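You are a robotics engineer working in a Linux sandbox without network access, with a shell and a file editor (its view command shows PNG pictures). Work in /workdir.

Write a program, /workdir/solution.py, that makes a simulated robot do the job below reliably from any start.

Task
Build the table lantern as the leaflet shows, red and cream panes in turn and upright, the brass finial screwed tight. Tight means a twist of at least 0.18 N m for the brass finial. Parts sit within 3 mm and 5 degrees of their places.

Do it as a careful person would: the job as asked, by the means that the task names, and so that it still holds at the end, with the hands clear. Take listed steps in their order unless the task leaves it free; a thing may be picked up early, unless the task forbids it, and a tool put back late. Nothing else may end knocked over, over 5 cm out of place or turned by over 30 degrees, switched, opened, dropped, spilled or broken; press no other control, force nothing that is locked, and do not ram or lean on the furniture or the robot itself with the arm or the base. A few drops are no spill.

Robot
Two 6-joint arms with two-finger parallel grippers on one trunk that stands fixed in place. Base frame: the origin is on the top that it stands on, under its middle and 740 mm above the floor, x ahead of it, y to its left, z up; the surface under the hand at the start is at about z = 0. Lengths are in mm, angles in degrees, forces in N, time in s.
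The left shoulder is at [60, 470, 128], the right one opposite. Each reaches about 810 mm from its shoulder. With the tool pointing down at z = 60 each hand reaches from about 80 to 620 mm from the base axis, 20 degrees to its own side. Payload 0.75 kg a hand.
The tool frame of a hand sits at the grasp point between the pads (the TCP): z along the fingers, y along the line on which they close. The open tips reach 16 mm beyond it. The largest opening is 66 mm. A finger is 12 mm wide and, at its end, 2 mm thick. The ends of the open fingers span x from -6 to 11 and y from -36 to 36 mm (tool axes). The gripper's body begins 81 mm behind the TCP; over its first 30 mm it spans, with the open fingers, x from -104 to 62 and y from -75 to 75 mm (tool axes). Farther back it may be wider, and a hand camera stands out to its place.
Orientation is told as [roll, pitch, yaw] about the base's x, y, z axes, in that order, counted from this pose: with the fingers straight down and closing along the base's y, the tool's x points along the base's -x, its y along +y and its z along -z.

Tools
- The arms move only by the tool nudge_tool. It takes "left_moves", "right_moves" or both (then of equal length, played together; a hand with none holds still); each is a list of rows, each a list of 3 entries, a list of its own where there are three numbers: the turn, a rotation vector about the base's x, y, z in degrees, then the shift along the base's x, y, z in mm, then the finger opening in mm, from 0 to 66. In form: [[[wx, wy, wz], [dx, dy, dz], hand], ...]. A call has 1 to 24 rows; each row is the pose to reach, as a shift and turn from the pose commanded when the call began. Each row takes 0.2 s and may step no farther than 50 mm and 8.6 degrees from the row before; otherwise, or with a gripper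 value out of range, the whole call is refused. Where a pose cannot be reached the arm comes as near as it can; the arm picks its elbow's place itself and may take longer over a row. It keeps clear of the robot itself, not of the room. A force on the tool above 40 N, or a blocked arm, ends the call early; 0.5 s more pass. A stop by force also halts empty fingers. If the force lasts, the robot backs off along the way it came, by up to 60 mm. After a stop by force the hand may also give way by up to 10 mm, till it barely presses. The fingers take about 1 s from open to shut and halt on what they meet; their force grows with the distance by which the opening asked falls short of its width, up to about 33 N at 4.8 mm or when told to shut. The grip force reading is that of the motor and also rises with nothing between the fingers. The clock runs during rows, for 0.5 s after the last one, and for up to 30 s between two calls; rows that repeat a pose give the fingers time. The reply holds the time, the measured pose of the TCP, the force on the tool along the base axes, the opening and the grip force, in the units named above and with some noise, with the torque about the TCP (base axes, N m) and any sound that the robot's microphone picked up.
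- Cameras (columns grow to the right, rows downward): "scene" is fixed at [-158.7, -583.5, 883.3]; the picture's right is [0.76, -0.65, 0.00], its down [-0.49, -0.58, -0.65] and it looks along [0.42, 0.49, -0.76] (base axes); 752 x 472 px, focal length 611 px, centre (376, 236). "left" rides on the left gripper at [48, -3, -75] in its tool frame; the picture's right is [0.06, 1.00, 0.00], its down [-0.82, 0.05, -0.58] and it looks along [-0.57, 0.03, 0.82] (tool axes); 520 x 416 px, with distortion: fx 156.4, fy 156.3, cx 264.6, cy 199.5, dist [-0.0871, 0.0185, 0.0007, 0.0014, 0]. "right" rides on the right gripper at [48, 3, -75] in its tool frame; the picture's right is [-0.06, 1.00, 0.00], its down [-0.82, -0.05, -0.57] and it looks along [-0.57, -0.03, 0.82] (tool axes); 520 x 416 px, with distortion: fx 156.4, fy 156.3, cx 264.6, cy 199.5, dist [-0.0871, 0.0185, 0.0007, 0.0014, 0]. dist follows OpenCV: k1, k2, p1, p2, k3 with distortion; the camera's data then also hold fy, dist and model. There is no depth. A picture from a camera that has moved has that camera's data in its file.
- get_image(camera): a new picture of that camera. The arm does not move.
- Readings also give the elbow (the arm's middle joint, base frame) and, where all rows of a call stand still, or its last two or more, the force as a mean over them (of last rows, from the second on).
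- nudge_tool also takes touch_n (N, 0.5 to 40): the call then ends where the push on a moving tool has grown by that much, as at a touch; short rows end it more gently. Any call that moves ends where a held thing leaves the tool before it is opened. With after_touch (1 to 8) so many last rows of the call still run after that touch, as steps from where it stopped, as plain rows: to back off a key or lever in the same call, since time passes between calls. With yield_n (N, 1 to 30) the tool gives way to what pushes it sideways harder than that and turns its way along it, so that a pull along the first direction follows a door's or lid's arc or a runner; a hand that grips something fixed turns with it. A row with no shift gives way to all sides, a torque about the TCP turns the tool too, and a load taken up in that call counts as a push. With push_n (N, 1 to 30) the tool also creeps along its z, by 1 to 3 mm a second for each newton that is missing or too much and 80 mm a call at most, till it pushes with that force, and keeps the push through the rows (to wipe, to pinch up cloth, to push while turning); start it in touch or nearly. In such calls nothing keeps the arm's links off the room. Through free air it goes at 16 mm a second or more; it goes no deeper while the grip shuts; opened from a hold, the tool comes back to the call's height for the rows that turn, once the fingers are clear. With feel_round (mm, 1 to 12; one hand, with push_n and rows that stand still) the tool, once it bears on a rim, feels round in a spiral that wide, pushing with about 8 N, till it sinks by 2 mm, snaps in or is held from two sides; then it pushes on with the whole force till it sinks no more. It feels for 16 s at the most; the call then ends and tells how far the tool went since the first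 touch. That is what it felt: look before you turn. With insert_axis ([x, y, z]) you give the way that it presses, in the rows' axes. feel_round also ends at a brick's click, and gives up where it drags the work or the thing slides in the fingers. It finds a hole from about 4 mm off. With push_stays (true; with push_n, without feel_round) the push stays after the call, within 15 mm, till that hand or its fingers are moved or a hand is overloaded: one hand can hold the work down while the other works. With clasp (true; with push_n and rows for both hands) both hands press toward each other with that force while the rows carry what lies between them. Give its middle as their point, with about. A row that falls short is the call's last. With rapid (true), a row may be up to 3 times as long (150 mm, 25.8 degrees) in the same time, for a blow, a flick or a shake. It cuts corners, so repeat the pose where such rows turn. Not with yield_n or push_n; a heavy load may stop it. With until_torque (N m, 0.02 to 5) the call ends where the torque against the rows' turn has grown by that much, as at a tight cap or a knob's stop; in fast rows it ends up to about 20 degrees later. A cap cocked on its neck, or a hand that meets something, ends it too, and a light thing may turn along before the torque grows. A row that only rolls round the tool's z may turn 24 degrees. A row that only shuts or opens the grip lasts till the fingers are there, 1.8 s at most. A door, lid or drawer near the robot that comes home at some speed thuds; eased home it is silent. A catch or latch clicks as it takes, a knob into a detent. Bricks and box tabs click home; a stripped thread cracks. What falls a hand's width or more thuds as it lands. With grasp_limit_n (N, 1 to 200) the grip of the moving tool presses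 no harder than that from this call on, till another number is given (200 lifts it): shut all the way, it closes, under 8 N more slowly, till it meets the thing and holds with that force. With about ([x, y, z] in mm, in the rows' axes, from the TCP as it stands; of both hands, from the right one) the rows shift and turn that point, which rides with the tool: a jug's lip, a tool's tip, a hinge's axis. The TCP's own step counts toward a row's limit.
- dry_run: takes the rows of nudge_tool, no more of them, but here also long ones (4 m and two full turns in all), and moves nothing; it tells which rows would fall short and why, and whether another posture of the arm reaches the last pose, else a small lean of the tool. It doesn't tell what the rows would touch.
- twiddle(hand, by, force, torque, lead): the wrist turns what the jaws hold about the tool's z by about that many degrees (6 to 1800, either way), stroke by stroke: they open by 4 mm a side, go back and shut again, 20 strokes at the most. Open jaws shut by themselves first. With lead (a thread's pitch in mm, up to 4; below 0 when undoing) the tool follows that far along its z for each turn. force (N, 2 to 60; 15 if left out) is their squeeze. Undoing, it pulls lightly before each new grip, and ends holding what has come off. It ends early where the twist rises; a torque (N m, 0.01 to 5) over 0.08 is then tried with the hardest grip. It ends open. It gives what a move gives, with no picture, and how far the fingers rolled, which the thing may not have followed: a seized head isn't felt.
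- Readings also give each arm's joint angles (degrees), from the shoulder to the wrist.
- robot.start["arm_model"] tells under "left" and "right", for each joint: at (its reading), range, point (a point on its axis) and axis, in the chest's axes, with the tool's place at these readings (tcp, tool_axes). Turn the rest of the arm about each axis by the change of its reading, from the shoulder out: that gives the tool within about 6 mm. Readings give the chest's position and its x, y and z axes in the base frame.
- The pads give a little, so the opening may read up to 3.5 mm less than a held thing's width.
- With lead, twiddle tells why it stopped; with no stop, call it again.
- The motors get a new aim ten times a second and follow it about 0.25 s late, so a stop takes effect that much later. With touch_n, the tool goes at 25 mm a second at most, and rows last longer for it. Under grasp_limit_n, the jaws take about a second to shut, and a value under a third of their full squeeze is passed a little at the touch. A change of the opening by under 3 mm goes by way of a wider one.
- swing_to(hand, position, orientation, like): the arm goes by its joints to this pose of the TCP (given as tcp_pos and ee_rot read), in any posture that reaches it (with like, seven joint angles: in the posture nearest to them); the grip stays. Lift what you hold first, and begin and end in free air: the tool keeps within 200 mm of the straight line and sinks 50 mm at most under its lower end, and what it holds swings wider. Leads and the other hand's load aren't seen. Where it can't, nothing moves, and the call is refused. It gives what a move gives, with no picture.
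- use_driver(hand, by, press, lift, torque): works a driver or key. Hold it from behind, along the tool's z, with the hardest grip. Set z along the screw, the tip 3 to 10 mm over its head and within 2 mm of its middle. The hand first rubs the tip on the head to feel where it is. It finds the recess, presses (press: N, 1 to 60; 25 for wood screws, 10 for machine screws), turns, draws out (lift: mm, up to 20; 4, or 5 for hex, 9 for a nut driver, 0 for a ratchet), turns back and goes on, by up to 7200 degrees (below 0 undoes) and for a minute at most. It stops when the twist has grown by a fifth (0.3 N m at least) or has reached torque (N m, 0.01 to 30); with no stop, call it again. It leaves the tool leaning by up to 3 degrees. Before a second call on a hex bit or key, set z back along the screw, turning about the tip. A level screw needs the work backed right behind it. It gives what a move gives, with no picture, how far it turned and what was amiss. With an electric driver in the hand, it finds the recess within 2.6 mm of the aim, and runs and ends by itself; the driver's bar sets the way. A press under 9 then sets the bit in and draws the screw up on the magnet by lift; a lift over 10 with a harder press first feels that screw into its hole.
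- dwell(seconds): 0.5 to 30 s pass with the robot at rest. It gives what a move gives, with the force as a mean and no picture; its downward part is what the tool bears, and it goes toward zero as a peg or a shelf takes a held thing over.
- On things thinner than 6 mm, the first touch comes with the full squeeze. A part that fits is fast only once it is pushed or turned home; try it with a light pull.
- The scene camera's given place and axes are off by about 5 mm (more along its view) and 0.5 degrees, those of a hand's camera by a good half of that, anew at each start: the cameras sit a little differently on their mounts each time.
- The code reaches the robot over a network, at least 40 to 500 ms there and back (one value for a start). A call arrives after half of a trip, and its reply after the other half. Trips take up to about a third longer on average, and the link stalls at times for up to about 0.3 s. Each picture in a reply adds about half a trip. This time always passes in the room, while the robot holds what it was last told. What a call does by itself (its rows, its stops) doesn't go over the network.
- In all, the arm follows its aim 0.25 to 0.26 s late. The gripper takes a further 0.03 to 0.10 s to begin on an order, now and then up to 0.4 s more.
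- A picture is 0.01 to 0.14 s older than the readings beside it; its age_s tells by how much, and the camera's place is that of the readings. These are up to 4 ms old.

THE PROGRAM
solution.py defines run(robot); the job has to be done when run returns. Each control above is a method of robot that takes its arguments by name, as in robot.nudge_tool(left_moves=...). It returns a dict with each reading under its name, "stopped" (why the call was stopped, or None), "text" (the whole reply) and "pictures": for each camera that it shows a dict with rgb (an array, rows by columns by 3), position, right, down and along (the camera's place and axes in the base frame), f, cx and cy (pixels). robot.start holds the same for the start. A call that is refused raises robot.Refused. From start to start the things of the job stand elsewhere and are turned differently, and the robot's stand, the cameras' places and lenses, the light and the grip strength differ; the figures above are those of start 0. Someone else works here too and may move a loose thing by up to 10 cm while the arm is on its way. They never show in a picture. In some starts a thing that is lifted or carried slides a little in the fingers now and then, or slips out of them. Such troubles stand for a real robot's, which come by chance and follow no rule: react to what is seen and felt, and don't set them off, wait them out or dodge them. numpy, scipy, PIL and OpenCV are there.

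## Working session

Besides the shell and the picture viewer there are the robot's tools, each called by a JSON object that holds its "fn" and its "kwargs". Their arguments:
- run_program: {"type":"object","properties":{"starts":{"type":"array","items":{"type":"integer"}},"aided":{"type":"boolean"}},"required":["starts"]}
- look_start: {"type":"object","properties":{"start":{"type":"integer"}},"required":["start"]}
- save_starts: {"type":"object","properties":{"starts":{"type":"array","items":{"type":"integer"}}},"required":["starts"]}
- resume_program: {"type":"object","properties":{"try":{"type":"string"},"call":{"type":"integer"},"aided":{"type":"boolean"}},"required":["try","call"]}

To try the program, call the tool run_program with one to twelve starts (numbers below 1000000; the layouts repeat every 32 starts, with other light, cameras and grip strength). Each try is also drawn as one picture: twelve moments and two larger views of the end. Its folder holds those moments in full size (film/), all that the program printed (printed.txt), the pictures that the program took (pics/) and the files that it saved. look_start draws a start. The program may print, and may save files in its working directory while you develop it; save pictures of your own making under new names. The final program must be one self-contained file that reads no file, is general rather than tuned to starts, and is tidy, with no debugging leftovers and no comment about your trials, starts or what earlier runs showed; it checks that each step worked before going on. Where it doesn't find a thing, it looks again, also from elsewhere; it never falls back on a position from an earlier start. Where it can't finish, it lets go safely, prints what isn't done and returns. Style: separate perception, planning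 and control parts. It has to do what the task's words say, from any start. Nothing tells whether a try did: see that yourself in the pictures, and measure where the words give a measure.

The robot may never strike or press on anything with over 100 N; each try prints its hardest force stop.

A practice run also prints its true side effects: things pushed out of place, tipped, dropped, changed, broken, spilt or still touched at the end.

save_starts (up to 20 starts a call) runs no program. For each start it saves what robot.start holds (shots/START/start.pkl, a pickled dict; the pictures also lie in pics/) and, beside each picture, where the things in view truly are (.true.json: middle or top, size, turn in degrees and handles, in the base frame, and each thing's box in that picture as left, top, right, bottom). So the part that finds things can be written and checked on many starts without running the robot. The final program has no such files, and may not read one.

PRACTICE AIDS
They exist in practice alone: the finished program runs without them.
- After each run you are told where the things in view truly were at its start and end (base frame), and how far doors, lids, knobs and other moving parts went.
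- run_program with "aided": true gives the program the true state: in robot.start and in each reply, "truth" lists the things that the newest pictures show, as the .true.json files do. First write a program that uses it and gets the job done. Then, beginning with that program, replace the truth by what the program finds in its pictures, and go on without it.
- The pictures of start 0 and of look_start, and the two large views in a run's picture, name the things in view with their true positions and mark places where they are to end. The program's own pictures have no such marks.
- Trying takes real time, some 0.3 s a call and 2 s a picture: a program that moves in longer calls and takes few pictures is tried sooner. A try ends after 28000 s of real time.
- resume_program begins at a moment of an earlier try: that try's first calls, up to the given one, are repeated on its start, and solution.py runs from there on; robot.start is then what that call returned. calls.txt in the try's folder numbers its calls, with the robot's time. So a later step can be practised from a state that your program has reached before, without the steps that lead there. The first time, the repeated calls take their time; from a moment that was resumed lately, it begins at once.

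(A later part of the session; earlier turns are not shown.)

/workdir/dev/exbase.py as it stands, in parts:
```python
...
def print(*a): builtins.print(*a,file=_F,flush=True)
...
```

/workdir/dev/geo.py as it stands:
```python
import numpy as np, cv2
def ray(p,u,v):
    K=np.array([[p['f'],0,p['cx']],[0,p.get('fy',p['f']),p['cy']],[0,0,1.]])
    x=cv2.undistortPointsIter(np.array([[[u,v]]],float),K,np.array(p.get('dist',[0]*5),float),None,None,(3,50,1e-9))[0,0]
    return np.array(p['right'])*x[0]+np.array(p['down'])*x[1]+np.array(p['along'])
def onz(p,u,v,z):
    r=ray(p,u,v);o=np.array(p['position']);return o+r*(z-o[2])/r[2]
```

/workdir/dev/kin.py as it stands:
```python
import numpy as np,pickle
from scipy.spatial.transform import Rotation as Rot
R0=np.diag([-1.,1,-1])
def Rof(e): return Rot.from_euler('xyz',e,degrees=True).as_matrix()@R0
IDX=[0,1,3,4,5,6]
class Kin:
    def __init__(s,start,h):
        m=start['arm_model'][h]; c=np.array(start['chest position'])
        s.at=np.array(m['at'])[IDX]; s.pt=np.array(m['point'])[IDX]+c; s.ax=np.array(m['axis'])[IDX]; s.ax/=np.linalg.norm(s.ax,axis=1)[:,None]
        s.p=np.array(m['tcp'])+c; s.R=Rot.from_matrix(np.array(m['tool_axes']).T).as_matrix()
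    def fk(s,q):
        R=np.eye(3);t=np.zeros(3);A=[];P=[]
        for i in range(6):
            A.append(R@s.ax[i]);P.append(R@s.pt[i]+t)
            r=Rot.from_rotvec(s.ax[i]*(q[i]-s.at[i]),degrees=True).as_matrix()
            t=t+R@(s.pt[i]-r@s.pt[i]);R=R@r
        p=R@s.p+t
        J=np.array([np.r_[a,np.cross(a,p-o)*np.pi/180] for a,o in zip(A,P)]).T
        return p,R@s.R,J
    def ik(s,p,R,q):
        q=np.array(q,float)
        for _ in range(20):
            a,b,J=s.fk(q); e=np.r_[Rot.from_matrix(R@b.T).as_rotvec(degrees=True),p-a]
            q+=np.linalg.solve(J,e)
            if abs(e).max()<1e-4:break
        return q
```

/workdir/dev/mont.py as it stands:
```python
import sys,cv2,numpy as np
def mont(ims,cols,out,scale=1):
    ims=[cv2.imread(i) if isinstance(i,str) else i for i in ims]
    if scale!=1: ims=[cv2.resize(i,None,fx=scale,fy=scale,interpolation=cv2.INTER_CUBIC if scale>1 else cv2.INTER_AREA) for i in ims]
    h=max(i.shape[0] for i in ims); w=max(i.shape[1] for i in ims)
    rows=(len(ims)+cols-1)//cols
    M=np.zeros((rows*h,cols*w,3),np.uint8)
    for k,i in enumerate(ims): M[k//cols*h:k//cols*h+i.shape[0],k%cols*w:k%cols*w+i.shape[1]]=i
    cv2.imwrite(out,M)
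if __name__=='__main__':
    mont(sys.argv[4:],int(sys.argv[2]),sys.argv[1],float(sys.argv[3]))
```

{"fn": "run_program", "kwargs": {"starts": [0,4,8,38], "aided": true}}

```text
start 0: the program ran to its end; ended at 168 s after 134 calls; force stops 0; side effects: none; picture: runs/006_start0/film.png
truly, at the start (base frame, mm): battery candle middle [169.0, 194.0, 28.0], turned 91.0 degrees; amber shade middle [385.0, -36.0, 33.0], turned 94.0 degrees; lantern post middle [78.0, 360.0, 63.0], turned 94.0 degrees; red pane middle [49.0, -209.0, 58.0], turned -62.0 degrees; lantern post middle [81.0, 315.0, 63.0], turned 94.0 degrees; cream pane middle [81.0, -270.0, 58.0], turned -62.0 degrees; lantern post middle [84.0, 270.0, 63.0], turned 94.0 degrees; red pane middle [95.0, -184.0, 58.0], turned -62.0 degrees; lantern post middle [128.0, 363.0, 63.0], turned 94.0 degrees; cream pane middle [127.0, -246.0, 58.0], turned -62.0 degrees; lantern post middle [131.0, 318.0, 63.0], turned 94.0 degrees; red pane middle [141.0, -160.0, 58.0], turned -62.0 degrees; lantern post middle [134.0, 274.0, 63.0], turned 94.0 degrees; cream pane middle [173.0, -222.0, 58.0], turned -62.0 degrees; crown frame middle [342.0, 363.0, 29.0], turned -133.0 degrees; green roof middle [432.0, -192.0, 21.0], turned -92.0 degrees
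truly, at the end (base frame, mm): battery candle middle [169.0, 194.0, 28.0], turned 91.0 degrees; amber shade middle [385.0, -36.0, 33.0], turned 94.0 degrees; lantern post middle [78.0, 360.0, 63.0], turned 94.0 degrees; red pane middle [49.0, -209.0, 58.0], turned -62.0 degrees; lantern post middle [81.0, 315.0, 63.0], turned 94.0 degrees; cream pane middle [81.0, -270.0, 58.0], turned -62.0 degrees; lantern post middle [84.0, 270.0, 63.0], turned 94.0 degrees; red pane middle [95.0, -184.0, 58.0], turned -62.0 degrees; lantern post middle [128.0, 363.0, 63.0], turned 94.0 degrees; cream pane middle [127.0, -246.0, 58.0], turned -62.0 degrees; lantern post middle [131.0, 318.0, 63.0], turned 94.0 degrees; red pane middle [141.0, -160.0, 58.0], turned -62.0 degrees; lantern post middle [134.0, 274.0, 63.0], turned 94.0 degrees; cream pane middle [173.0, -222.0, 58.0], turned -62.0 degrees; crown frame middle [342.0, 363.0, 29.0], turned -133.0 degrees; green roof middle [432.0, -192.0, 21.0], turned -92.0 degrees

start 4: the program ran to its end; ended at 148 s after 134 calls; force stops 0; side effects: none; picture: runs/006_start4/film.png
truly, at the start (base frame, mm): battery candle middle [457.0, 178.0, 28.0], turned -143.0 degrees; amber shade middle [144.0, 277.0, 33.0], turned 148.0 degrees; lantern post middle [249.0, 491.0, 63.0], turned 72.0 degrees; red pane middle [196.0, -166.0, 58.0], turned -104.0 degrees; lantern post middle [236.0, 448.0, 63.0], turned 67.0 degrees; cream pane middle [179.0, -234.0, 58.0], turned -104.0 degrees; lantern post middle [222.0, 406.0, 63.0], turned 72.0 degrees; red pane middle [246.0, -178.0, 58.0], turned -104.0 degrees; lantern post middle [297.0, 476.0, 63.0], turned 72.0 degrees; cream pane middle [230.0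, -246.0, 58.0], turned -104.0 degrees; lantern post middle [283.0, 433.0, 63.0], turned 72.0 degrees; red pane middle [297.0, -191.0, 58.0], turned -104.0 degrees; lantern post middle [269.0, 390.0, 63.0], turned 72.0 degrees; cream pane middle [280.0, -259.0, 58.0], turned -104.0 degrees; crown frame middle [470.0, 523.0, 29.0], turned -85.0 degrees; green roof middle [475.0, -123.0, 21.0], turned -89.0 degrees
truly, at the end (base frame, mm): battery candle middle [457.0, 178.0, 28.0], turned -143.0 degrees; amber shade middle [144.0, 277.0, 33.0], turned 148.0 degrees; lantern post middle [249.0, 491.0, 63.0], turned 72.0 degrees; red pane middle [196.0, -166.0, 58.0], turned -104.0 degrees; lantern post middle [236.0, 448.0, 63.0], turned 67.0 degrees; cream pane middle [179.0, -234.0, 58.0], turned -104.0 degrees; lantern post middle [222.0, 406.0, 63.0], turned 72.0 degrees; red pane middle [246.0, -178.0, 58.0], turned -104.0 degrees; lantern post middle [297.0, 476.0, 63.0], turned 72.0 degrees; cream pane middle [230.0, -246.0, 58.0], turned -104.0 degrees; lantern post middle [283.0, 433.0, 63.0], turned 72.0 degrees; red pane middle [297.0, -191.0, 58.0], turned -104.0 degrees; lantern post middle [269.0, 390.0, 63.0], turned 72.0 degrees; cream pane middle [280.0, -259.0, 58.0], turned -104.0 degrees; crown frame middle [470.0, 523.0, 29.0], turned -85.0 degrees; green roof middle [475.0, -123.0, 21.0], turned -89.0 degrees

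start 8: the program ran to its end; ended at 140 s after 134 calls; force stops 0; side effects: none; picture: runs/006_start8/film.png
truly, at the start (base frame, mm): battery candle middle [263.0, 486.0, 28.0], turned -63.0 degrees; amber shade middle [405.0, 124.0, 33.0], turned -89.0 degrees; lantern post middle [230.0, 392.0, 63.0], turned 95.0 degrees; red pane middle [74.0, -92.0, 58.0], turned -81.0 degrees; lantern post middle [234.0, 347.0, 63.0], turned 95.0 degrees; cream pane middle [85.0, -161.0, 58.0], turned -81.0 degrees; lantern post middle [238.0, 302.0, 63.0], turned 95.0 degrees; red pane middle [126.0, -84.0, 58.0], turned -81.0 degrees; lantern post middle [280.0, 396.0, 63.0], turned 95.0 degrees; cream pane middle [136.0, -153.0, 58.0], turned -81.0 degrees; lantern post middle [284.0, 351.0, 63.0], turned 95.0 degrees; red pane middle [177.0, -76.0, 58.0], turned -81.0 degrees; lantern post middle [288.0, 306.0, 63.0], turned 95.0 degrees; cream pane middle [188.0, -145.0, 58.0], turned -81.0 degrees; crown frame middle [444.0, 301.0, 29.0], turned 177.0 degrees; green roof middle [442.0, -57.0, 21.0], turned -90.0 degrees
truly, at the end (base frame, mm): battery candle middle [263.0, 486.0, 28.0], turned -63.0 degrees; amber shade middle [405.0, 124.0, 33.0], turned -89.0 degrees; lantern post middle [230.0, 392.0, 63.0], turned 95.0 degrees; red pane middle [74.0, -92.0, 58.0], turned -81.0 degrees; lantern post middle [234.0, 347.0, 63.0], turned 95.0 degrees; cream pane middle [85.0, -161.0, 58.0], turned -81.0 degrees; lantern post middle [238.0, 302.0, 63.0], turned 95.0 degrees; red pane middle [126.0, -84.0, 58.0], turned -81.0 degrees; lantern post middle [280.0, 396.0, 63.0], turned 95.0 degrees; cream pane middle [136.0, -153.0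, 58.0], turned -81.0 degrees; lantern post middle [284.0, 351.0, 63.0], turned 95.0 degrees; red pane middle [177.0, -76.0, 58.0], turned -81.0 degrees; lantern post middle [288.0, 306.0, 63.0], turned 95.0 degrees; cream pane middle [188.0, -145.0, 58.0], turned -81.0 degrees; crown frame middle [444.0, 301.0, 29.0], turned 177.0 degrees; green roof middle [442.0, -57.0, 21.0], turned -90.0 degrees

start 38: the program ran to its end; ended at 163 s after 134 calls; force stops 0; side effects: none; picture: runs/006_start38/film.png
truly, at the start (base frame, mm): battery candle middle [319.0, -154.0, 28.0], turned 154.0 degrees; amber shade middle [41.0, -245.0, 33.0], turned 98.0 degrees; lantern post middle [129.0, 331.0, 63.0], turned 69.0 degrees; red pane middle [144.0, -147.0, 58.0], turned -95.0 degrees; lantern post middle [113.0, 289.0, 63.0], turned 69.0 degrees; cream pane middle [138.0, -217.0, 58.0], turned -95.0 degrees; lantern post middle [97.0, 247.0, 63.0], turned 69.0 degrees; red pane middle [196.0, -152.0, 58.0], turned -95.0 degrees; cream pane middle [190.0, -222.0, 58.0], turned -95.0 degrees; lantern post middle [160.0, 272.0, 63.0], turned 69.0 degrees; red pane middle [247.0, -156.0, 58.0], turned -95.0 degrees; lantern post middle [144.0, 229.0, 63.0], turned 69.0 degrees; cream pane middle [242.0, -226.0, 58.0], turned -95.0 degrees; crown frame middle [442.0, 288.0, 29.0], turned -15.0 degrees; green roof middle [475.0, -190.0, 21.0], turned -90.0 degrees; lantern base middle [305.0, 20.0, 16.0], turned -90.0 degrees
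truly, at the end (base frame, mm): battery candle middle [319.0, -154.0, 28.0], turned 154.0 degrees; amber shade middle [41.0, -245.0, 33.0], turned 98.0 degrees; lantern post middle [129.0, 331.0, 63.0], turned 69.0 degrees; red pane middle [144.0, -147.0, 58.0], turned -95.0 degrees; lantern post middle [113.0, 289.0, 63.0], turned 69.0 degrees; cream pane middle [138.0, -217.0, 58.0], turned -95.0 degrees; lantern post middle [97.0, 247.0, 63.0], turned 69.0 degrees; red pane middle [196.0, -152.0, 58.0], turned -95.0 degrees; lantern post middle [176.0, 314.0, 63.0], turned 69.0 degrees; cream pane middle [190.0, -222.0, 58.0], turned -95.0 degrees; lantern post middle [160.0, 272.0, 63.0], turned 69.0 degrees; red pane middle [247.0, -156.0, 58.0], turned -95.0 degrees; lantern post middle [144.0, 229.0, 63.0], turned 69.0 degrees; cream pane middle [242.0, -226.0, 58.0], turned -95.0 degrees; crown frame middle [442.0, 288.0, 29.0], turned -15.0 degrees; green roof middle [475.0, -190.0, 21.0], turned -90.0 degrees
```

```bash
cd /workdir; grep base runs/006*/out.txt; F=$(ls runs/006_start0/pics/*right.png | tail -6); python3 - $F <<'E'
import sys;sys.path.insert(0,'dev')
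from mont import *
mont([cv2.imread(f)[::-1,::-1] for f in sys.argv[1:]],3,'v/a.png',1.25)
E
```

```text
runs/006_start0/out.txt:base [264.  20.   0.]
runs/006_start38/out.txt:base [296.  28.   0.]
runs/006_start4/out.txt:base [304. 130.   0.]
runs/006_start8/out.txt:base [256. 176.   0.]
```

View /workdir/v/a.png

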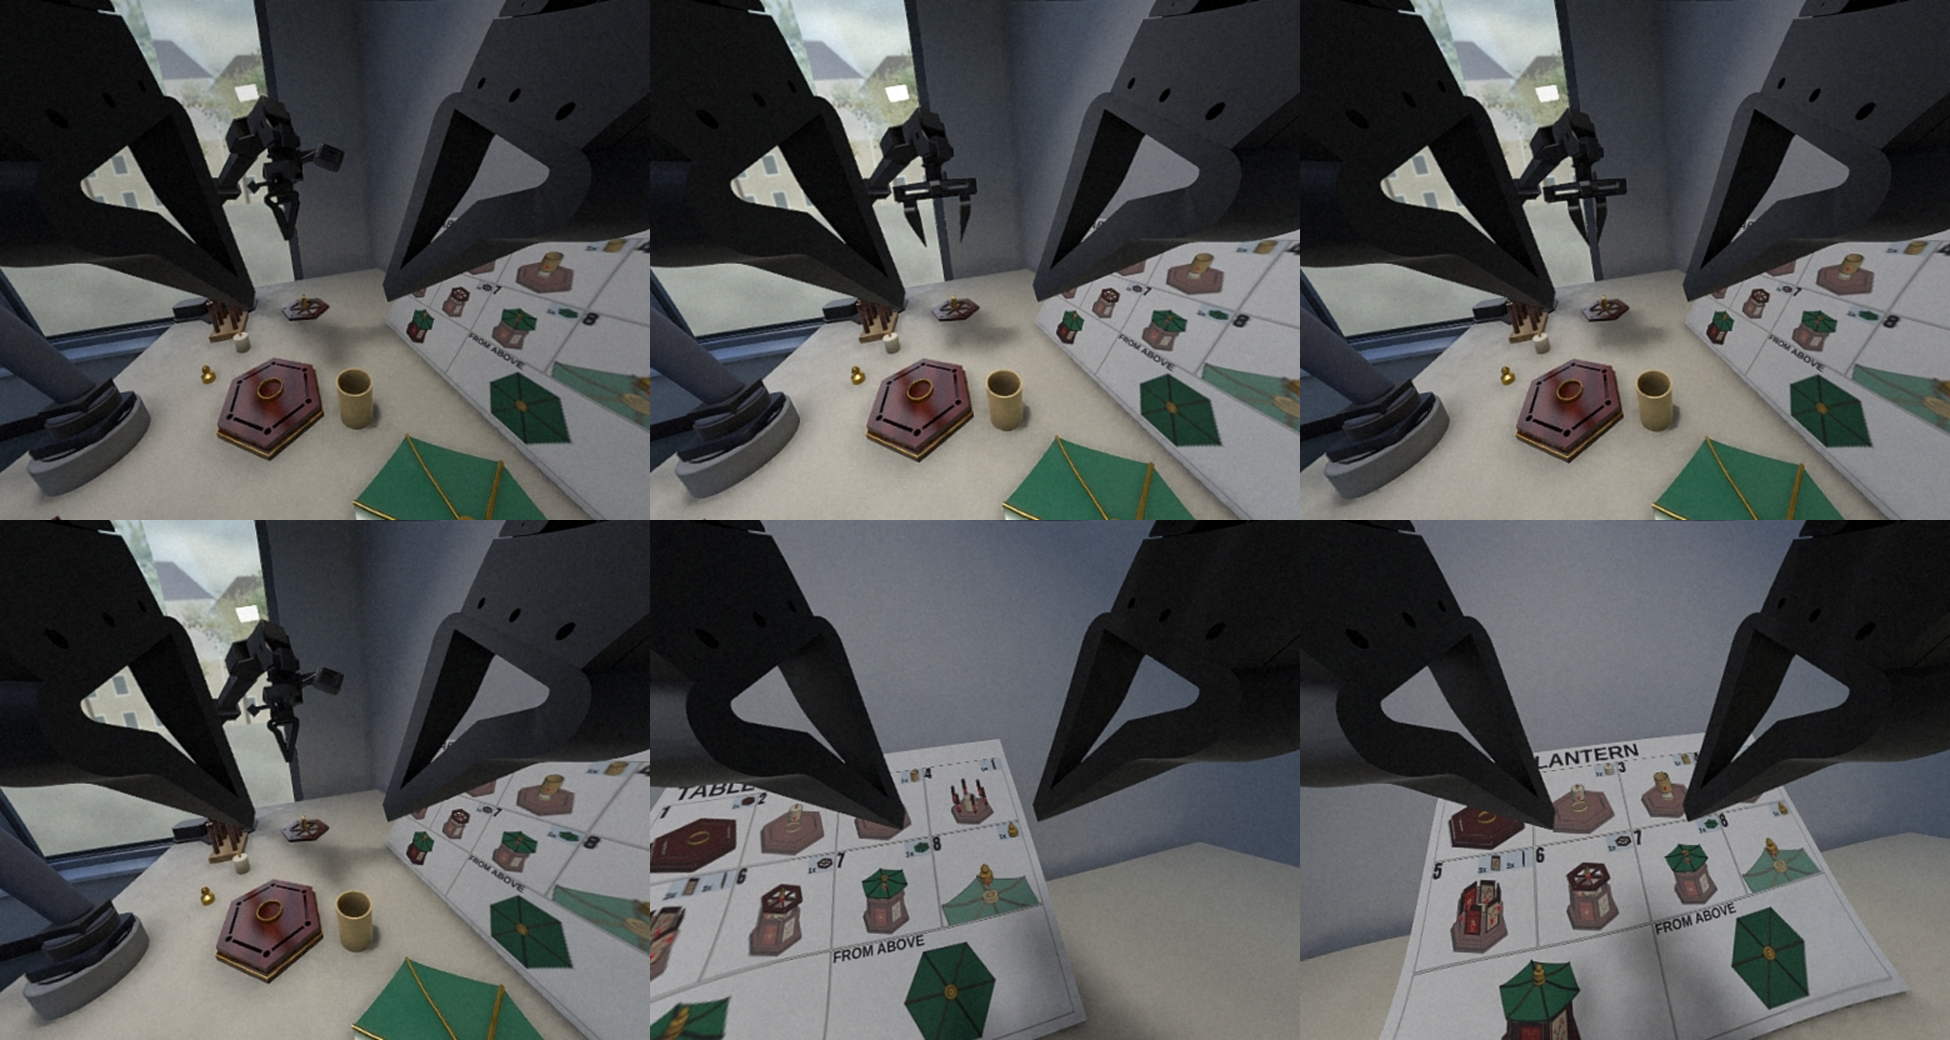

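```bash
cd /workdir; F=$(ls runs/006_start0/pics/*right.png | tail -6); python3 - $F <<'E'
import sys,pickle;sys.path.insert(0,'dev')
from mont import *
from kin import *
L=pickle.load(open('runs/006_start0/log.pkl','rb'))
ims=[]
def proj(p,P):
    K=np.array([[p['f'],0,p['cx']],[0,p.get('fy',p['f']),p['cy']],[0,0,1.]])
    Pc=(P.reshape(-1,3)-p['position'])@np.array([p['right'],p['down'],p['along']]).T
    return cv2.projectPoints(Pc,np.zeros(3),np.zeros(3),K,np.array(p.get('dist',[0.]*5)))[0].reshape(P.shape[:-1]+(2,)).astype('f4')
pics=[]
for n,a,r,c in L:
    if 'left_tcp_pos' in r: last=r
    if n=='get_image' and a['camera']=='right': pics.append((r['pictures']['right'],last))
for (p,r),ax in zip(pics[-6:-3],[0,1,1]):
    R=Rof(r['left_ee_rot']);t=np.array(r['left_tcp_pos'])
    A,Z=np.meshgrid(np.arange(-160,160,.5),np.arange(-260,40,.5))
    P=t+A[...,None]*R[:,ax]+Z[...,None]*R[:,2]
    im=cv2.remap(p['rgb'],proj(p,P),None,cv2.INTER_CUBIC)[...,::-1]
    im=(255*(im/255)**0.6).astype('u1').copy()
    for a in range(-160,160,20): cv2.line(im,((a+160)*2,0),((a+160)*2,600),(0,0,255) if a==0 else (0,160,0),1) if a%40==0 else 0
    for z in range(-240,40,40): cv2.line(im,(0,(z+260)*2),(640,(z+260)*2),(0,0,255) if z==0 else (0,160,0),1)
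    ims.append(im)
from geo import *
L4=pickle.load(open('runs/004_start0/log.pkl','rb'))
def rect(p,uv,Rr):
    K=np.array([[p['f'],0,p['cx']],[0,p.get('fy',p['f']),p['cy']],[0,0,1.]])
    a=np.radians(np.arange(6)*-60.);O=np.c_[np.cos(a)*Rr,np.sin(a)*Rr,a*0]
    ok,rv,tv=cv2.solvePnP(O,np.array(uv,float),K,p['dist'])
    X,Y=np.meshgrid(np.arange(-100,100,1/3),np.arange(100,-100,-1/3))
    m=cv2.projectPoints(np.dstack([X,Y,X*0]).reshape(-1,3),rv,tv,K,p['dist'])[0].reshape(X.shape+(2,)).astype('f4')
    print(-cv2.Rodrigues(rv)[0].T@tv.ravel(),p['position'])
    im=cv2.remap(p['rgb'],m,None,cv2.INTER_CUBIC)[...,::-1].copy()
    im=(255*(im/255)**0.7).astype('u1').copy()
    for x in range(0,600,30): im[297:304,x]=(0,255,0); im[x,297:304]=(0,255,0)
    return im
ims.append(rect(L4[2][2]['pictures']['left'],np.array([(350,73),(527,58),(597,222),(524,335),(406,335),(321,235)])/1.9-.25,90))
ims.append(rect(L4[26][2]['pictures']['left'],(np.array([(1339,130),(1548,29),(1678,211),(1592,364),(1472,396),(1352,322)])-[988,0])/1.9-.25,83))
ims.append(cv2.resize(pics[-6][0]['rgb'][::-1,::-1,::-1][260:380,150:278],None,fx=5,fy=5,interpolation=cv2.INTER_CUBIC))
mont(ims,3,'v/a.png',1)
E
```

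```text
[  4.39621529 -49.32755635 203.46155119] [230.9  59.5 229.8]
[ 32.43113935 -33.6086684  142.56051804] [299.3 360.9 158.5]
```

View /workdir/v/a.png

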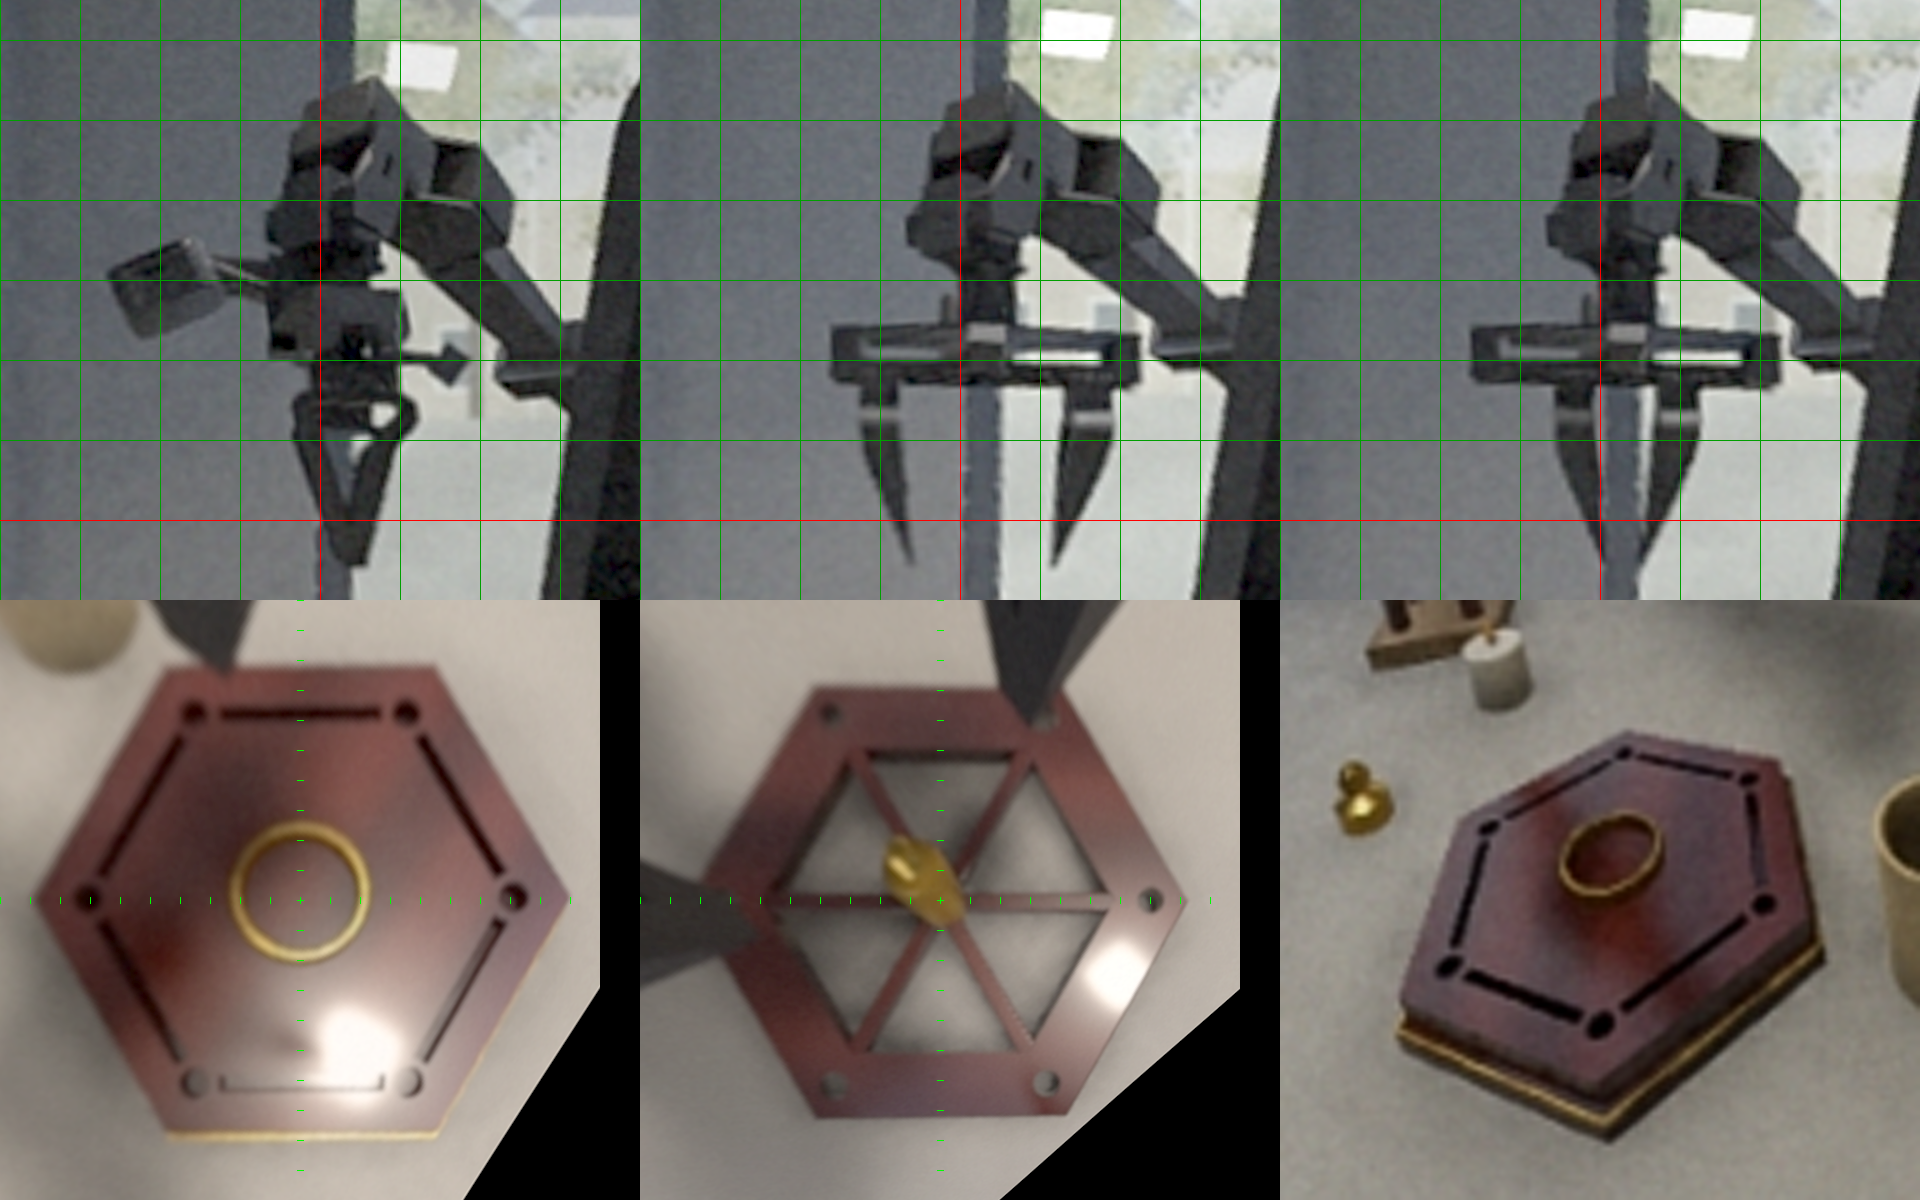

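```bash
cd /workdir; mkdir -p src; cat > src/00_head.py <<'E'
"""Builds the table lantern: candle, shade, six posts, six panes, crown frame, roof and finial.

Lengths are in mm and angles in degrees. A pose is a 4 x 4 matrix.
"""
import cv2
import numpy as np
from scipy import ndimage

cv2.setNumThreads(1)
E
cat > src/10_geometry.py <<'E'
# ======================================================================================
# Geometry
# ======================================================================================

X, Y, Z = np.eye(3)
FINGERS_DOWN = np.diag([-1.0, 1.0, -1.0, 1.0])
norm = np.linalg.norm


def unit(v):
    v = np.asarray(v, float)
    return v / np.maximum(norm(v, axis=-1, keepdims=True), 1e-12)


def wrap(angle, period=360.0):
    return (angle + period / 2) % period - period / 2


def heading(v):
    return float(np.degrees(np.arctan2(v[1], v[0])))


def polar(radius, angle, z=0.0):
    return np.array([radius * np.cos(np.radians(angle)), radius * np.sin(np.radians(angle)), z])


def rotation(vector):
    return cv2.Rodrigues(np.radians(np.asarray(vector, float)))[0]


def rotation_vector(matrix):
    return np.degrees(cv2.Rodrigues(np.ascontiguousarray(matrix[:3, :3]))[0].ravel())


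def pose(position=(0, 0, 0), turn=(0, 0, 0)):
    matrix = np.eye(4)
    matrix[:3, :3] = rotation(turn)
    matrix[:3, 3] = position
    return matrix


def level(position=(0, 0, 0), yaw=0.0):
    return pose(position, (0, 0, yaw))


def raised(frame, height):
    return level((0, 0, height)) @ frame


def inverse(frame):
    matrix = np.eye(4)
    matrix[:3, :3] = frame[:3, :3].T
    matrix[:3, 3] = -frame[:3, :3].T @ frame[:3, 3]
    return matrix


def carry(frame, points):
    return np.asarray(points, float) @ frame[:3, :3].T + frame[:3, 3]


def nudged(frame, step):
    """The frame turned about its own origin by step[:3] and shifted by step[3:], in the outer axes."""
    matrix = frame.copy()
    matrix[:3, :3] = rotation(step[:3]) @ frame[:3, :3]
    matrix[:3, 3] += step[3:]
    return matrix


def step_between(start, end):
    """The step for which nudged(start, step) is end."""
    return np.r_[rotation_vector(end[:3, :3] @ start[:3, :3].T), end[:3, 3] - start[:3, 3]]


def yaw_of(frame):
    return heading(frame[:3, 0])


def tilt_of(frame):
    return float(np.degrees(np.arccos(np.clip(frame[2, 2], -1, 1))))


def turn_onto(a, b):
    """The smallest rotation vector that takes direction a to direction b."""
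    axis = np.cross(a, b)
    return unit(axis) * np.degrees(np.arctan2(norm(axis), np.dot(a, b)))
E
cat > src/20_shapes.py <<'E'
# ======================================================================================
# Perception: models of the parts
# ======================================================================================

FACES = 14


def hexagon(radius, z):
    return np.array([polar(radius, a, z) for a in range(0, 360, 60)])


def rectangle(length, width, z):
    return np.array([(sx * length / 2, sy * width / 2, z) for sx, sy in ((1, 1), (-1, 1), (-1, -1), (1, -1))])


class Shape:
    """A part as a camera sees it: samples along its edges, and convex solids that hide them.

    A sample is a point, its tangent and a shade. Seen from above, outlines run anticlockwise;
    the shade is 1 where the inside is the darker side, -1 where it is the lighter, 0 for either.
    """

    def __init__(self):
        self.fixed = np.zeros((0, 7))
        self.girths = np.zeros((0, 4))
        self.solids = np.zeros((0, FACES, 4))

    def _add(self, points, tangents, shade):
        self.fixed = np.vstack([self.fixed, np.c_[points, tangents, np.full(len(points), shade)]])
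        return self

    def line(self, a, b, count, shade=0):
        a, b = np.asarray(a, float), np.asarray(b, float)
        share = (np.arange(count)[:, None] + 0.75) / (count + 0.5)
        return self._add(a + share * (b - a), np.tile(unit(b - a), (count, 1)), shade)

    def outline(self, corners, counts, shade=0):
        for a, b, count in zip(corners, np.roll(corners, -1, 0), np.resize(counts, len(corners))):
            self.line(a, b, count, shade)
        return self

    def circle(self, centre, radius, count, shade=0):
        spokes = np.array([polar(1, a) for a in np.arange(count) * 360 / count])
        return self._add(centre + radius * spokes, np.cross(Z, spokes), shade)

    def flank(self, low, high, count, shade=0):
        """The outline of a cone round the z axis between two (radius, z) pairs."""
        share = (np.arange(count)[:, None] + 0.75) / (count + 0.5)
        rings = np.array(low) + share * np.subtract(high, low)
        slope = (high[0] - low[0]) / (high[1] - low[1])
        self.girths = np.vstack([self.girths, np.c_[rings, np.full(count, slope), np.full(count, shade)]])
        return self

    def prism(self, corners, bottom, inset=0.3):
        """A solid that reaches from a level convex outline down to z = bottom."""
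        normals = unit(np.cross(np.roll(corners, -1, 0) - corners, Z))
        planes = np.vstack([np.c_[normals, (normals * corners).sum(1)], [*Z, corners[0][2]], [*-Z, -bottom]])
        planes[:, 3] -= inset
        self.solids = np.concatenate([self.solids, np.resize(planes, (1, FACES, 4))])
        return self

    def drum(self, radius, bottom, top):
        return self.prism(np.array([polar(radius, a, top) for a in range(0, 360, 30)]), bottom)

    def samples(self, eye):
        """All samples for a camera at this place in the part's own frame."""
        if not len(self.girths):
            return self.fixed
        radius, z, slope, shade = self.girths.T
        cosine = (radius + slope * (eye[2] - z)) / max(np.hypot(eye[0], eye[1]), 1e-6)
        found = [self.fixed]
        for side in (1, -1):
            angle = np.arctan2(eye[1], eye[0]) + side * np.arccos(np.clip(cosine, -1, 1))
            c, s = np.cos(angle), np.sin(angle)
            tangents = side * unit(np.c_[slope * c, slope * s, np.ones_like(c)])
            found.append(np.c_[radius * c, radius * s, z, tangents, shade][np.abs(cosine) < 0.95])
        return np.vstack(found)

    def hides(self, eye, points):
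        """Which of the points lie behind the solids, all in the part's own frame."""
        if not len(self.solids):
            return np.zeros(len(points), bool)
        room = (self.solids[..., 3] - self.solids[..., :3] @ eye)[..., None]
        rate = self.solids[..., :3] @ (points - eye).T + 1e-9
        crossing = room / rate
        enter = np.where(rate < 0, crossing, 0).max(1)
        leave = np.where(rate > 0, crossing, 1).min(1)
        return (np.maximum(enter, 0) < np.minimum(leave, 1)).any(0)
E
cat > src/30_fit.py <<'E'
# ======================================================================================
# Perception: pictures and the fitting of models to their edges
# ======================================================================================

class View:
    """One picture with its lens. 'read' is the camera's pose as the robot tells it."""

    def __init__(self, picture):
        self.rgb = np.asarray(picture["rgb"], np.float32)
        self.smooth = cv2.GaussianBlur(self.rgb, (0, 0), 0.6)
        self.focal = np.array([picture["f"], picture.get("fy", picture["f"])], float)
        self.centre = np.array([picture["cx"], picture["cy"]], float)
        self.dist = np.array(picture.get("dist", np.zeros(5)), float)
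        u, _, vt = np.linalg.svd(np.column_stack([picture["right"], picture["down"], picture["along"]]))
        self.read = level(picture["position"])
        self.read[:3, :3] = u @ vt
        self.clear = np.zeros(self.rgb.shape[:2], bool)
        self.clear[3:-3, 3:-3] = True

    def project(self, points):
        """Pixels of points given in the camera's frame."""
        depth = np.maximum(points[..., 2], 0.25 * np.hypot(points[..., 0], points[..., 1]) + 1e-6)
        x, y = points[..., 0] / depth, points[..., 1] / depth
        k1, k2, p1, p2, k3 = self.dist
        r2 = x * x + y * y
        gain = 1 + r2 * (k1 + r2 * (k2 + r2 * k3))
        u = x * gain + 2 * p1 * x * y + p2 * (r2 + 2 * x * x)
        v = y * gain + 2 * p2 * x * y + p1 * (r2 + 2 * y * y)
        return np.stack([u, v], -1) * self.focal + self.centre

    def rays(self, pixels):
        """Directions in the camera's frame through these pixels."""
        flat = ((np.asarray(pixels, float) - self.centre) / self.focal).reshape(-1, 1, 2)
        ideal = cv2.undistortPointsIter(flat, np.eye(3), self.dist, None, None, (cv2.TERM_CRITERIA_COUNT, 30, 0))
        return unit(np.c_[ideal[:, 0], np.ones(len(ideal))])

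    def shows(self, pixels):
        rows = np.clip(np.rint(pixels[..., 1]), 0, self.clear.shape[0] - 1).astype(int)
        columns = np.clip(np.rint(pixels[..., 0]), 0, self.clear.shape[1] - 1).astype(int)
        return self.clear[rows, columns]

    def colours(self, pixels, image=None):
        """The smoothed picture, or another image of its size, at a 2-d array of pixels."""
        return cv2.remap(self.smooth if image is None else image, pixels.astype(np.float32), None,
                         cv2.INTER_LINEAR, borderMode=cv2.BORDER_REPLICATE)


class Edges:
    """The visible edge samples of some (shape, pose in the camera's frame) pairs."""

    def __init__(self, view, bodies, screens=()):
        self.view = view
        rows, owners = [], []
        for index, (shape, frame) in enumerate(bodies):
            own = shape.samples(inverse(frame)[:3, 3])
            rows.append(np.c_[own[:, :3], carry(frame, own[:, :3]), own[:, 3:6] @ frame[:3, :3].T, own[:, 6]])
            owners.append(np.full(len(own), index))
        rows, owners = np.vstack(rows), np.concatenate(owners)
        pixels = view.project(rows[:, 3:6])
        keep = view.shows(pixels) & (rows[:, 5] > 5)
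        for shape, frame in [*bodies, *screens]:
            back = inverse(frame)
            keep[keep] = ~shape.hides(back[:3, 3], carry(back, rows[keep, 3:6]))
        rows = rows[keep]
        self.kept, self.owners, self.pixels = keep, owners[keep], pixels[keep]
        self.local, self.shades = rows[:, :3], rows[:, 9]
        self.tangents = unit(view.project(rows[:, 3:6] + 0.1 * rows[:, 6:9]) - self.pixels)
        self.normals = np.c_[-self.tangents[:, 1], self.tangents[:, 0]]

    def __len__(self):
        return len(self.pixels)

    def moved(self, bodies):
        """How far each sample goes along its normal when the bodies take these poses."""
        frames = np.array([frame for _, frame in bodies])[self.owners]
        points = np.einsum("nij,nj->ni", frames[:, :3, :3], self.local) + frames[:, :3, 3]
        return ((self.view.project(points) - self.pixels) * self.normals).sum(1)

    def search(self, reach):
        """For each sample, the distance to the likeliest edge along its normal and that edge's clarity (0 to 1)."""
        offsets = np.arange(-reach - 1.5, reach + 1.6, 0.5)
        track = self.pixels[:, None] + offsets[None, :, None] * self.normals[:, None]
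        profile = sum(self.view.colours(track + k * self.tangents[:, None]) for k in (-1, 0, 1)) / 3
        change = profile[:, 2:] - profile[:, :-2]
        size = norm(change, axis=2)
        contrast = size / (2.5 + 0.05 * profile[:, 1:-1].mean(2))
        contrast[change.sum(2) * self.shades[:, None] < 0] = 0
        before, middle, after = size[:, :-2], size[:, 1:-1], size[:, 2:]
        squared = contrast[:, 1:-1] ** 2
        clarity = np.where((middle >= before) & (middle > after) & (squared > 0.5), squared / (squared + 4), 0)
        offsets = offsets[2:-2]
        best = (clarity * np.exp(-(offsets / reach) ** 2)).argmax(1)
        at = np.arange(len(best)), best
        curve = np.minimum(before[at] - 2 * middle[at] + after[at], -1e-6)
        return offsets[best] + np.clip(0.25 * (before[at] - after[at]) / curve, -0.25, 0.25), clarity[at]


class Fit:
    """Fits place(x), a list of (shape, pose in the camera's frame), to the picture's edges.

    x is expected near zero, with the given spread (standard deviations, or a covariance).
    """

    EDGE_NOISE = 1.0

    def __init__(self, view, place, spread, start=None, screens=(), reaches=(5, 3, 2, 1.5)):
        spread = np.asarray(spread, float)
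        prior = np.diag(spread ** -2.0) if spread.ndim == 1 else np.linalg.inv(spread)
        self.x = np.zeros(len(spread)) if start is None else np.array(start, float)
        self.information = np.zeros_like(prior)
        for reach in reaches:
            edges = Edges(view, place(self.x), screens)
            if len(edges) < 6:
                break
            self._improve(edges, place, prior, reach)
        self.bodies = place(self.x)
        self.edges = Edges(view, self.bodies, screens)
        self.support = np.zeros(0)
        if len(self.edges):
            gap, clarity = self.edges.search(2)
            self.support = clarity * np.exp(-(gap / 1.2) ** 2)
        self.total = float(self.support.sum())
        self.quality = self.total / max(len(self.support), 12)
        self.surprise = float(self.x @ prior @ self.x)
        self.covariance = np.linalg.inv(self.information + prior)

    def _improve(self, edges, place, prior, reach):
        gap, clarity = edges.search(reach)
        slopes = np.column_stack([edges.moved(place(self.x + 0.02 * e)) / 0.02 for e in np.eye(len(self.x))])
        step = np.zeros(len(self.x))
        for scale in np.geomspace(reach, max(0.25 * reach, 0.6), 5):
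            weight = clarity / (1 + ((gap - slopes @ step) / scale) ** 2) ** 1.5 / self.EDGE_NOISE ** 2
            self.information = slopes.T @ (slopes * weight[:, None])
            step = np.linalg.solve(self.information + prior, slopes.T @ (weight * gap) - prior @ self.x)
        self.x = self.x + step

    def quality_of(self, index):
        own = self.support[self.edges.owners == index]
        return float(own.sum() / max(len(own), 8))


def edge_maps(view, blur):
    """Edge clarity for eight directions of the normal, spread out by blur pixels."""
    if not hasattr(view, "directed"):
        gx = cv2.Sobel(view.smooth, cv2.CV_32F, 1, 0, scale=0.125)
        gy = cv2.Sobel(view.smooth, cv2.CV_32F, 0, 1, scale=0.125)
        xx, yy, xy = (gx * gx).sum(2), (gy * gy).sum(2), (gx * gy).sum(2)
        squared = (xx + yy) / (2.5 + 0.05 * view.smooth.mean(2)) ** 2
        view.directed = []
        for angle in np.arange(8) * np.pi / 8:
            c, s = float(np.cos(angle)), float(np.sin(angle))
            share = (c * c * xx + 2 * c * s * xy + s * s * yy) / (xx + yy + 1e-6)
            view.directed.append(squared / (squared + 8) * (share * share) ** 2)
    return np.array([cv2.GaussianBlur(m, (0, 0), blur) * view.clear for m in view.directed])


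def best_shift(maps, edges, span):
    """The shift in pixels, up to span, that lays most samples on edges of their direction, and the mean score."""
    if len(edges) < 6:
        return np.zeros(2), 0.0
    direction = np.rint(np.arctan2(edges.normals[:, 1], edges.normals[:, 0]) * 8 / np.pi).astype(int) % 8
    score = np.zeros((2 * span + 1, 2 * span + 1), np.float32)
    for d, (u, v) in zip(direction, np.rint(edges.pixels).astype(int)):
        top, left = max(span - v, 0), max(span - u, 0)
        window = maps[d, v - span + top:v + span + 1, u - span + left:u + span + 1]
        score[top:top + window.shape[0], left:left + window.shape[1]] += window
    row, column = np.unravel_index(score.argmax(), score.shape)
    return np.array([column - span, row - span], float), float(score.max() / max(len(edges), 20))


def seek(view, shape, guesses, spread, span, screens=(), keep=3):
    """The best Fit of one shape near any of some rough poses; spread is about the shape's own axes."""
    maps = edge_maps(view, 1.5)
    ranked = []
    for guess in guesses:
        edges = Edges(view, [(shape, guess)], screens)
        shift, score = best_shift(maps, edges, span)
        if score > 0:
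            middle = edges.pixels.mean(0)
            point = carry(guess, edges.local.mean(0))
            before, after = view.rays([middle, middle + shift])
            ranked.append((score, level((after - before) * norm(point)) @ guess))
    ranked.sort(key=lambda entry: -entry[0])
    fits = [Fit(view, lambda x, g=guess: [(shape, g @ pose(x[3:], x[:3]))], spread, None, screens, (7, 5, 3, 2, 1.5))
            for _, guess in ranked[:keep]]
    return max(fits, key=lambda fit: fit.quality, default=None)
E
cat > dev/lib.py <<'E'
import os
os.environ['OPENBLAS_NUM_THREADS']='1'
import glob,pickle,sys,json,time
for _f in sorted(glob.glob('/workdir/src/*.py')): exec(compile(open(_f).read(),_f,'exec'))
sys.path.insert(0,'/workdir/dev')
from mont import mont
np.set_printoptions(precision=2,suppress=True,linewidth=200)
def draw(view,edges,support=None,scale=3,pad=25,full=False,gamma=0.75):
    im=(255*(view.rgb/255)**gamma).astype('u1')[...,::-1]
    P=edges.pixels if hasattr(edges,'pixels') else edges
    if full or len(P)==0: lo=np.zeros(2,int);hi=np.array(im.shape[1::-1])
    else: lo=np.maximum(P.min(0)-pad,0).astype(int);hi=(P.max(0)+pad).astype(int)
    im=im[lo[1]:hi[1],lo[0]:hi[0]]
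    if scale>20: scale=scale/max(im.shape[:2])
    im=cv2.resize(im,None,fx=scale,fy=scale,interpolation=cv2.INTER_CUBIC)
    for i,p in enumerate(P):
        c=(0,255,0) if support is None or support[i]>0.3 else (255,80,255)
        cv2.circle(im,tuple(np.rint(((p-lo+.5)*scale-.5)*16).astype(int)),16,c,-1,cv2.LINE_AA,4)
    return im
def read_pose(r,h):
    a=r[h+'_ee_rot'];return level(r[h+'_tcp_pos'],a[2])@pose(turn=(0,a[1],0))@pose(turn=(a[0],0,0))@FINGERS_DOWN
def expics(run):
    L=pickle.load(open(f'/workdir/runs/{run}/log.pkl','rb'));out=[]
    for n,a,r,c in L:
        if 'left_tcp_pos' in r: last=r
        if n=='get_image': out.append((a['camera'],r['pictures'][a['camera']],last))
    return out
def calib(make,p0,free,items,reach=(3,2,1.5,1.5),sp=3.):
    """items: [view,frame]; joint fit of geometry and poses"""
    p=dict(p0)
    for rc in reach:
        H=np.eye(len(free))/sp**2*0.1;g=np.zeros(len(free));sh=make(**p);alt=[make(**{**p,k:p[k]+.02}) for k in free]
        for it in items:
            v,T=it[:2]
            f=Fit(v,lambda x:[(sh,T@pose(x[3:],x[:3]))],[10]*3+[20]*3,reaches=(rc,rc));it[1]=T=f.bodies[0][1]
            e=f.edges;gap,cl=e.search(rc);eye=inverse(T)[:3,3]
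            if any(len(a.samples(eye))!=len(e.kept) for a in alt): continue
            A=np.column_stack([((v.project(carry(T,a.samples(eye)[e.kept,:3]))-e.pixels)*e.normals).sum(1)/.02 for a in alt])
            B=np.column_stack([e.moved([(sh,T@pose(x[3:],x[:3]))])/.02 for x in np.eye(6)*.02])
            w=np.sqrt(cl/(1+(gap/(rc/2))**2)**1.5);A=A*w[:,None];B=B*w[:,None];y=gap*w
            P=B@np.linalg.inv(B.T@B+np.eye(6)*1e-3)@B.T;A=A-P@A;H+=A.T@A;g+=A.T@y
        d=np.linalg.solve(H,g)
        for k,x in zip(free,d): p[k]+=x
    print({k:(round(float(p[k]),2),round(float(s),2)) for k,s in zip(free,np.sqrt(np.diag(np.linalg.inv(H))))})
    return p
E
cat > dev/cal1.py <<'E'
from lib import *
def mkbase(R=90,Rh=70.5,rh=4.7,sl=54,sw=5.6,sa=61.1,ro=22,ri=19,zr=8):
    s=Shape().outline(hexagon(R,0),16).prism(hexagon(R,0),-24)
    for k in range(6):
        s.circle(polar(Rh,60*k),rh,10,1)
        s.outline(carry(level(polar(sa,60*k+30),60*k+120),rectangle(sl,sw,0)),[10,1],1)
    s.circle((0,0,zr),ro,24).circle((0,0,zr),ri,24)
    return s
if __name__=='__main__':
  S=mkbase();res={};ims=[]
  for run,c in [('006_start0',(264,20)),('006_start38',(305,20)),('006_start4',(304,130)),('006_start8',(256,176))]:
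    P=expics(run);yaw=None
    for h in ['left','right']:
        Q=[p for p in P if p[0]==h][:23]
        for i,(cam,p,r) in enumerate(Q):
            v=View(p);t=time.time()
            v.clear&=~ndimage.binary_dilation(ndimage.binary_opening(v.smooth.max(2)<42,iterations=5),iterations=4)
            ys=range(0,60,5) if yaw is None else [yaw-5,yaw,yaw+5]
            f=seek(v,S,[inverse(v.read)@level((*c,24),y) for y in ys],[8,8,8,20,20,20],30)
            T=f.bodies[0][1];W=v.read@T
            if yaw is None: yaw=yaw_of(W)
            if i in(0,2,21): print(run,h,i,round(f.quality,2),step_between(level((*c,24),yaw),W),np.sqrt(np.diag(f.covariance)),round(time.time()-t,2))
            res[run,h,i]=(T,f.quality)
            if i in(4,21): ims.append(draw(v,f.edges,f.support,480))
  mont(ims,4,'v/a.png');pickle.dump(res,open('dev/cal1.pkl','wb'));print(np.sort([q for _,q in res.values()]))
E
python3 dev/cal1.py
```

```text
006_start0 left 0 0.6 [  4.75   1.79   0.06 -10.18  15.82   1.85] [1.21 1.22 0.36 0.34 0.28 1.23] 0.16
006_start0 left 2 0.77 [ 2.3   0.75 -0.81 -5.9   9.26  2.8 ] [0.37 0.37 0.19 0.18 0.15 0.29] 0.11
006_start0 left 21 0.77 [ 2.09  0.68 -0.87 -5.48  7.43  3.25] [0.34 0.3  0.19 0.2  0.2  0.23] 0.11
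006_start0 right 0 0.78 [ -3.12   0.65  -5.04  -9.37 -12.06  -3.37] [0.84 0.85 0.3  0.24 0.26 1.07] 0.12
006_start0 right 2 0.86 [-1.94  0.53 -4.81 -6.96 -6.45 -2.05] [0.33 0.31 0.17 0.11 0.2  0.29] 0.11
006_start0 right 21 0.88 [-1.86  0.45 -4.83 -6.34 -5.4  -1.62] [0.25 0.23 0.18 0.12 0.22 0.19] 0.1
006_start38 left 0 0.75 [ -0.8   -1.16  -0.01   3.75 -14.61   4.54] [1.07 1.05 0.38 0.3  0.35 1.17] 0.15
006_start38 left 2 0.86 [-1.78 -1.1  -0.45  2.33 -6.94  4.07] [0.44 0.53 0.25 0.28 0.17 0.42] 0.1
006_start38 left 21 0.87 [-1.94 -1.28 -0.45  1.33 -5.5   4.45] [0.27 0.36 0.24 0.24 0.17 0.28] 0.1
006_start38 right 0 0.75 [ -2.75   1.88  -5.11  -2.92 -12.96  -4.55] [0.85 0.84 0.34 0.3  0.31 1.24] 0.12
006_start38 right 2 0.82 [-1.34  1.49 -5.82  1.98 -7.62 -3.6 ] [0.36 0.35 0.23 0.16 0.24 0.38] 0.11
006_start38 right 21 0.73 [-1.34  1.4  -5.97  3.62 -6.84 -3.61] [0.32 0.27 0.26 0.17 0.25 0.3 ] 0.11
006_start4 left 0 0.76 [ 3.7  -1.19  0.07 14.81  3.8  -2.92] [1.11 1.16 0.4  0.32 0.26 1.18] 0.13
006_start4 left 2 0.83 [ 2.62 -1.56 -1.9  10.2  -3.61 -2.89] [0.57 0.55 0.24 0.24 0.24 0.47] 0.1
006_start4 left 21 0.85 [ 2.36 -1.53 -2.43  8.04 -6.05 -2.52] [0.32 0.31 0.17 0.17 0.19 0.23] 0.1
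006_start4 right 0 0.83 [ 6.59 -1.35  3.27 -3.66 27.09 40.6 ] [0.75 1.04 0.47 0.58 0.95 1.73] 0.1
006_start4 right 2 0.77 [  3.57   0.62   1.04 -10.48   1.58  12.49] [0.41 0.35 0.32 0.35 0.74 0.53] 0.09
006_start4 right 21 0.33 [1.85 0.94 1.47 0.15 3.6  3.29] [0.41 0.64 1.47 0.78 1.02 0.67] 0.09
006_start8 left 0 0.71 [ 3.87  1.79  0.02 -3.07  8.91 -0.04] [1.06 1.17 0.33 0.33 0.23 1.04] 0.13
006_start8 left 2 0.84 [ 2.33  1.   -0.35 -0.01  3.32 -0.53] [0.46 0.45 0.2  0.21 0.2  0.31] 0.1
006_start8 left 21 0.84 [ 2.57  0.8  -0.36  1.03  1.51 -0.02] [0.28 0.29 0.14 0.16 0.18 0.18] 0.1
006_start8 right 0 0.8 [ -3.21   2.65   0.92  -9.14 -31.66 -15.85] [0.61 0.61 0.39 0.33 0.78 1.51] 0.11
006_start8 right 2 0.74 [ -2.36   2.37  -0.     0.8  -15.83 -14.92] [0.48 0.71 0.33 0.83 2.47 1.95] 0.09Traceback (most recent call last):
  File "/workdir/dev/cal1.py", line 20, in <module>
    T=f.bodies[0][1];W=v.read@T
      ^^^^^^^^
AttributeError: 'NoneType' object has no attribute 'bodies'
```

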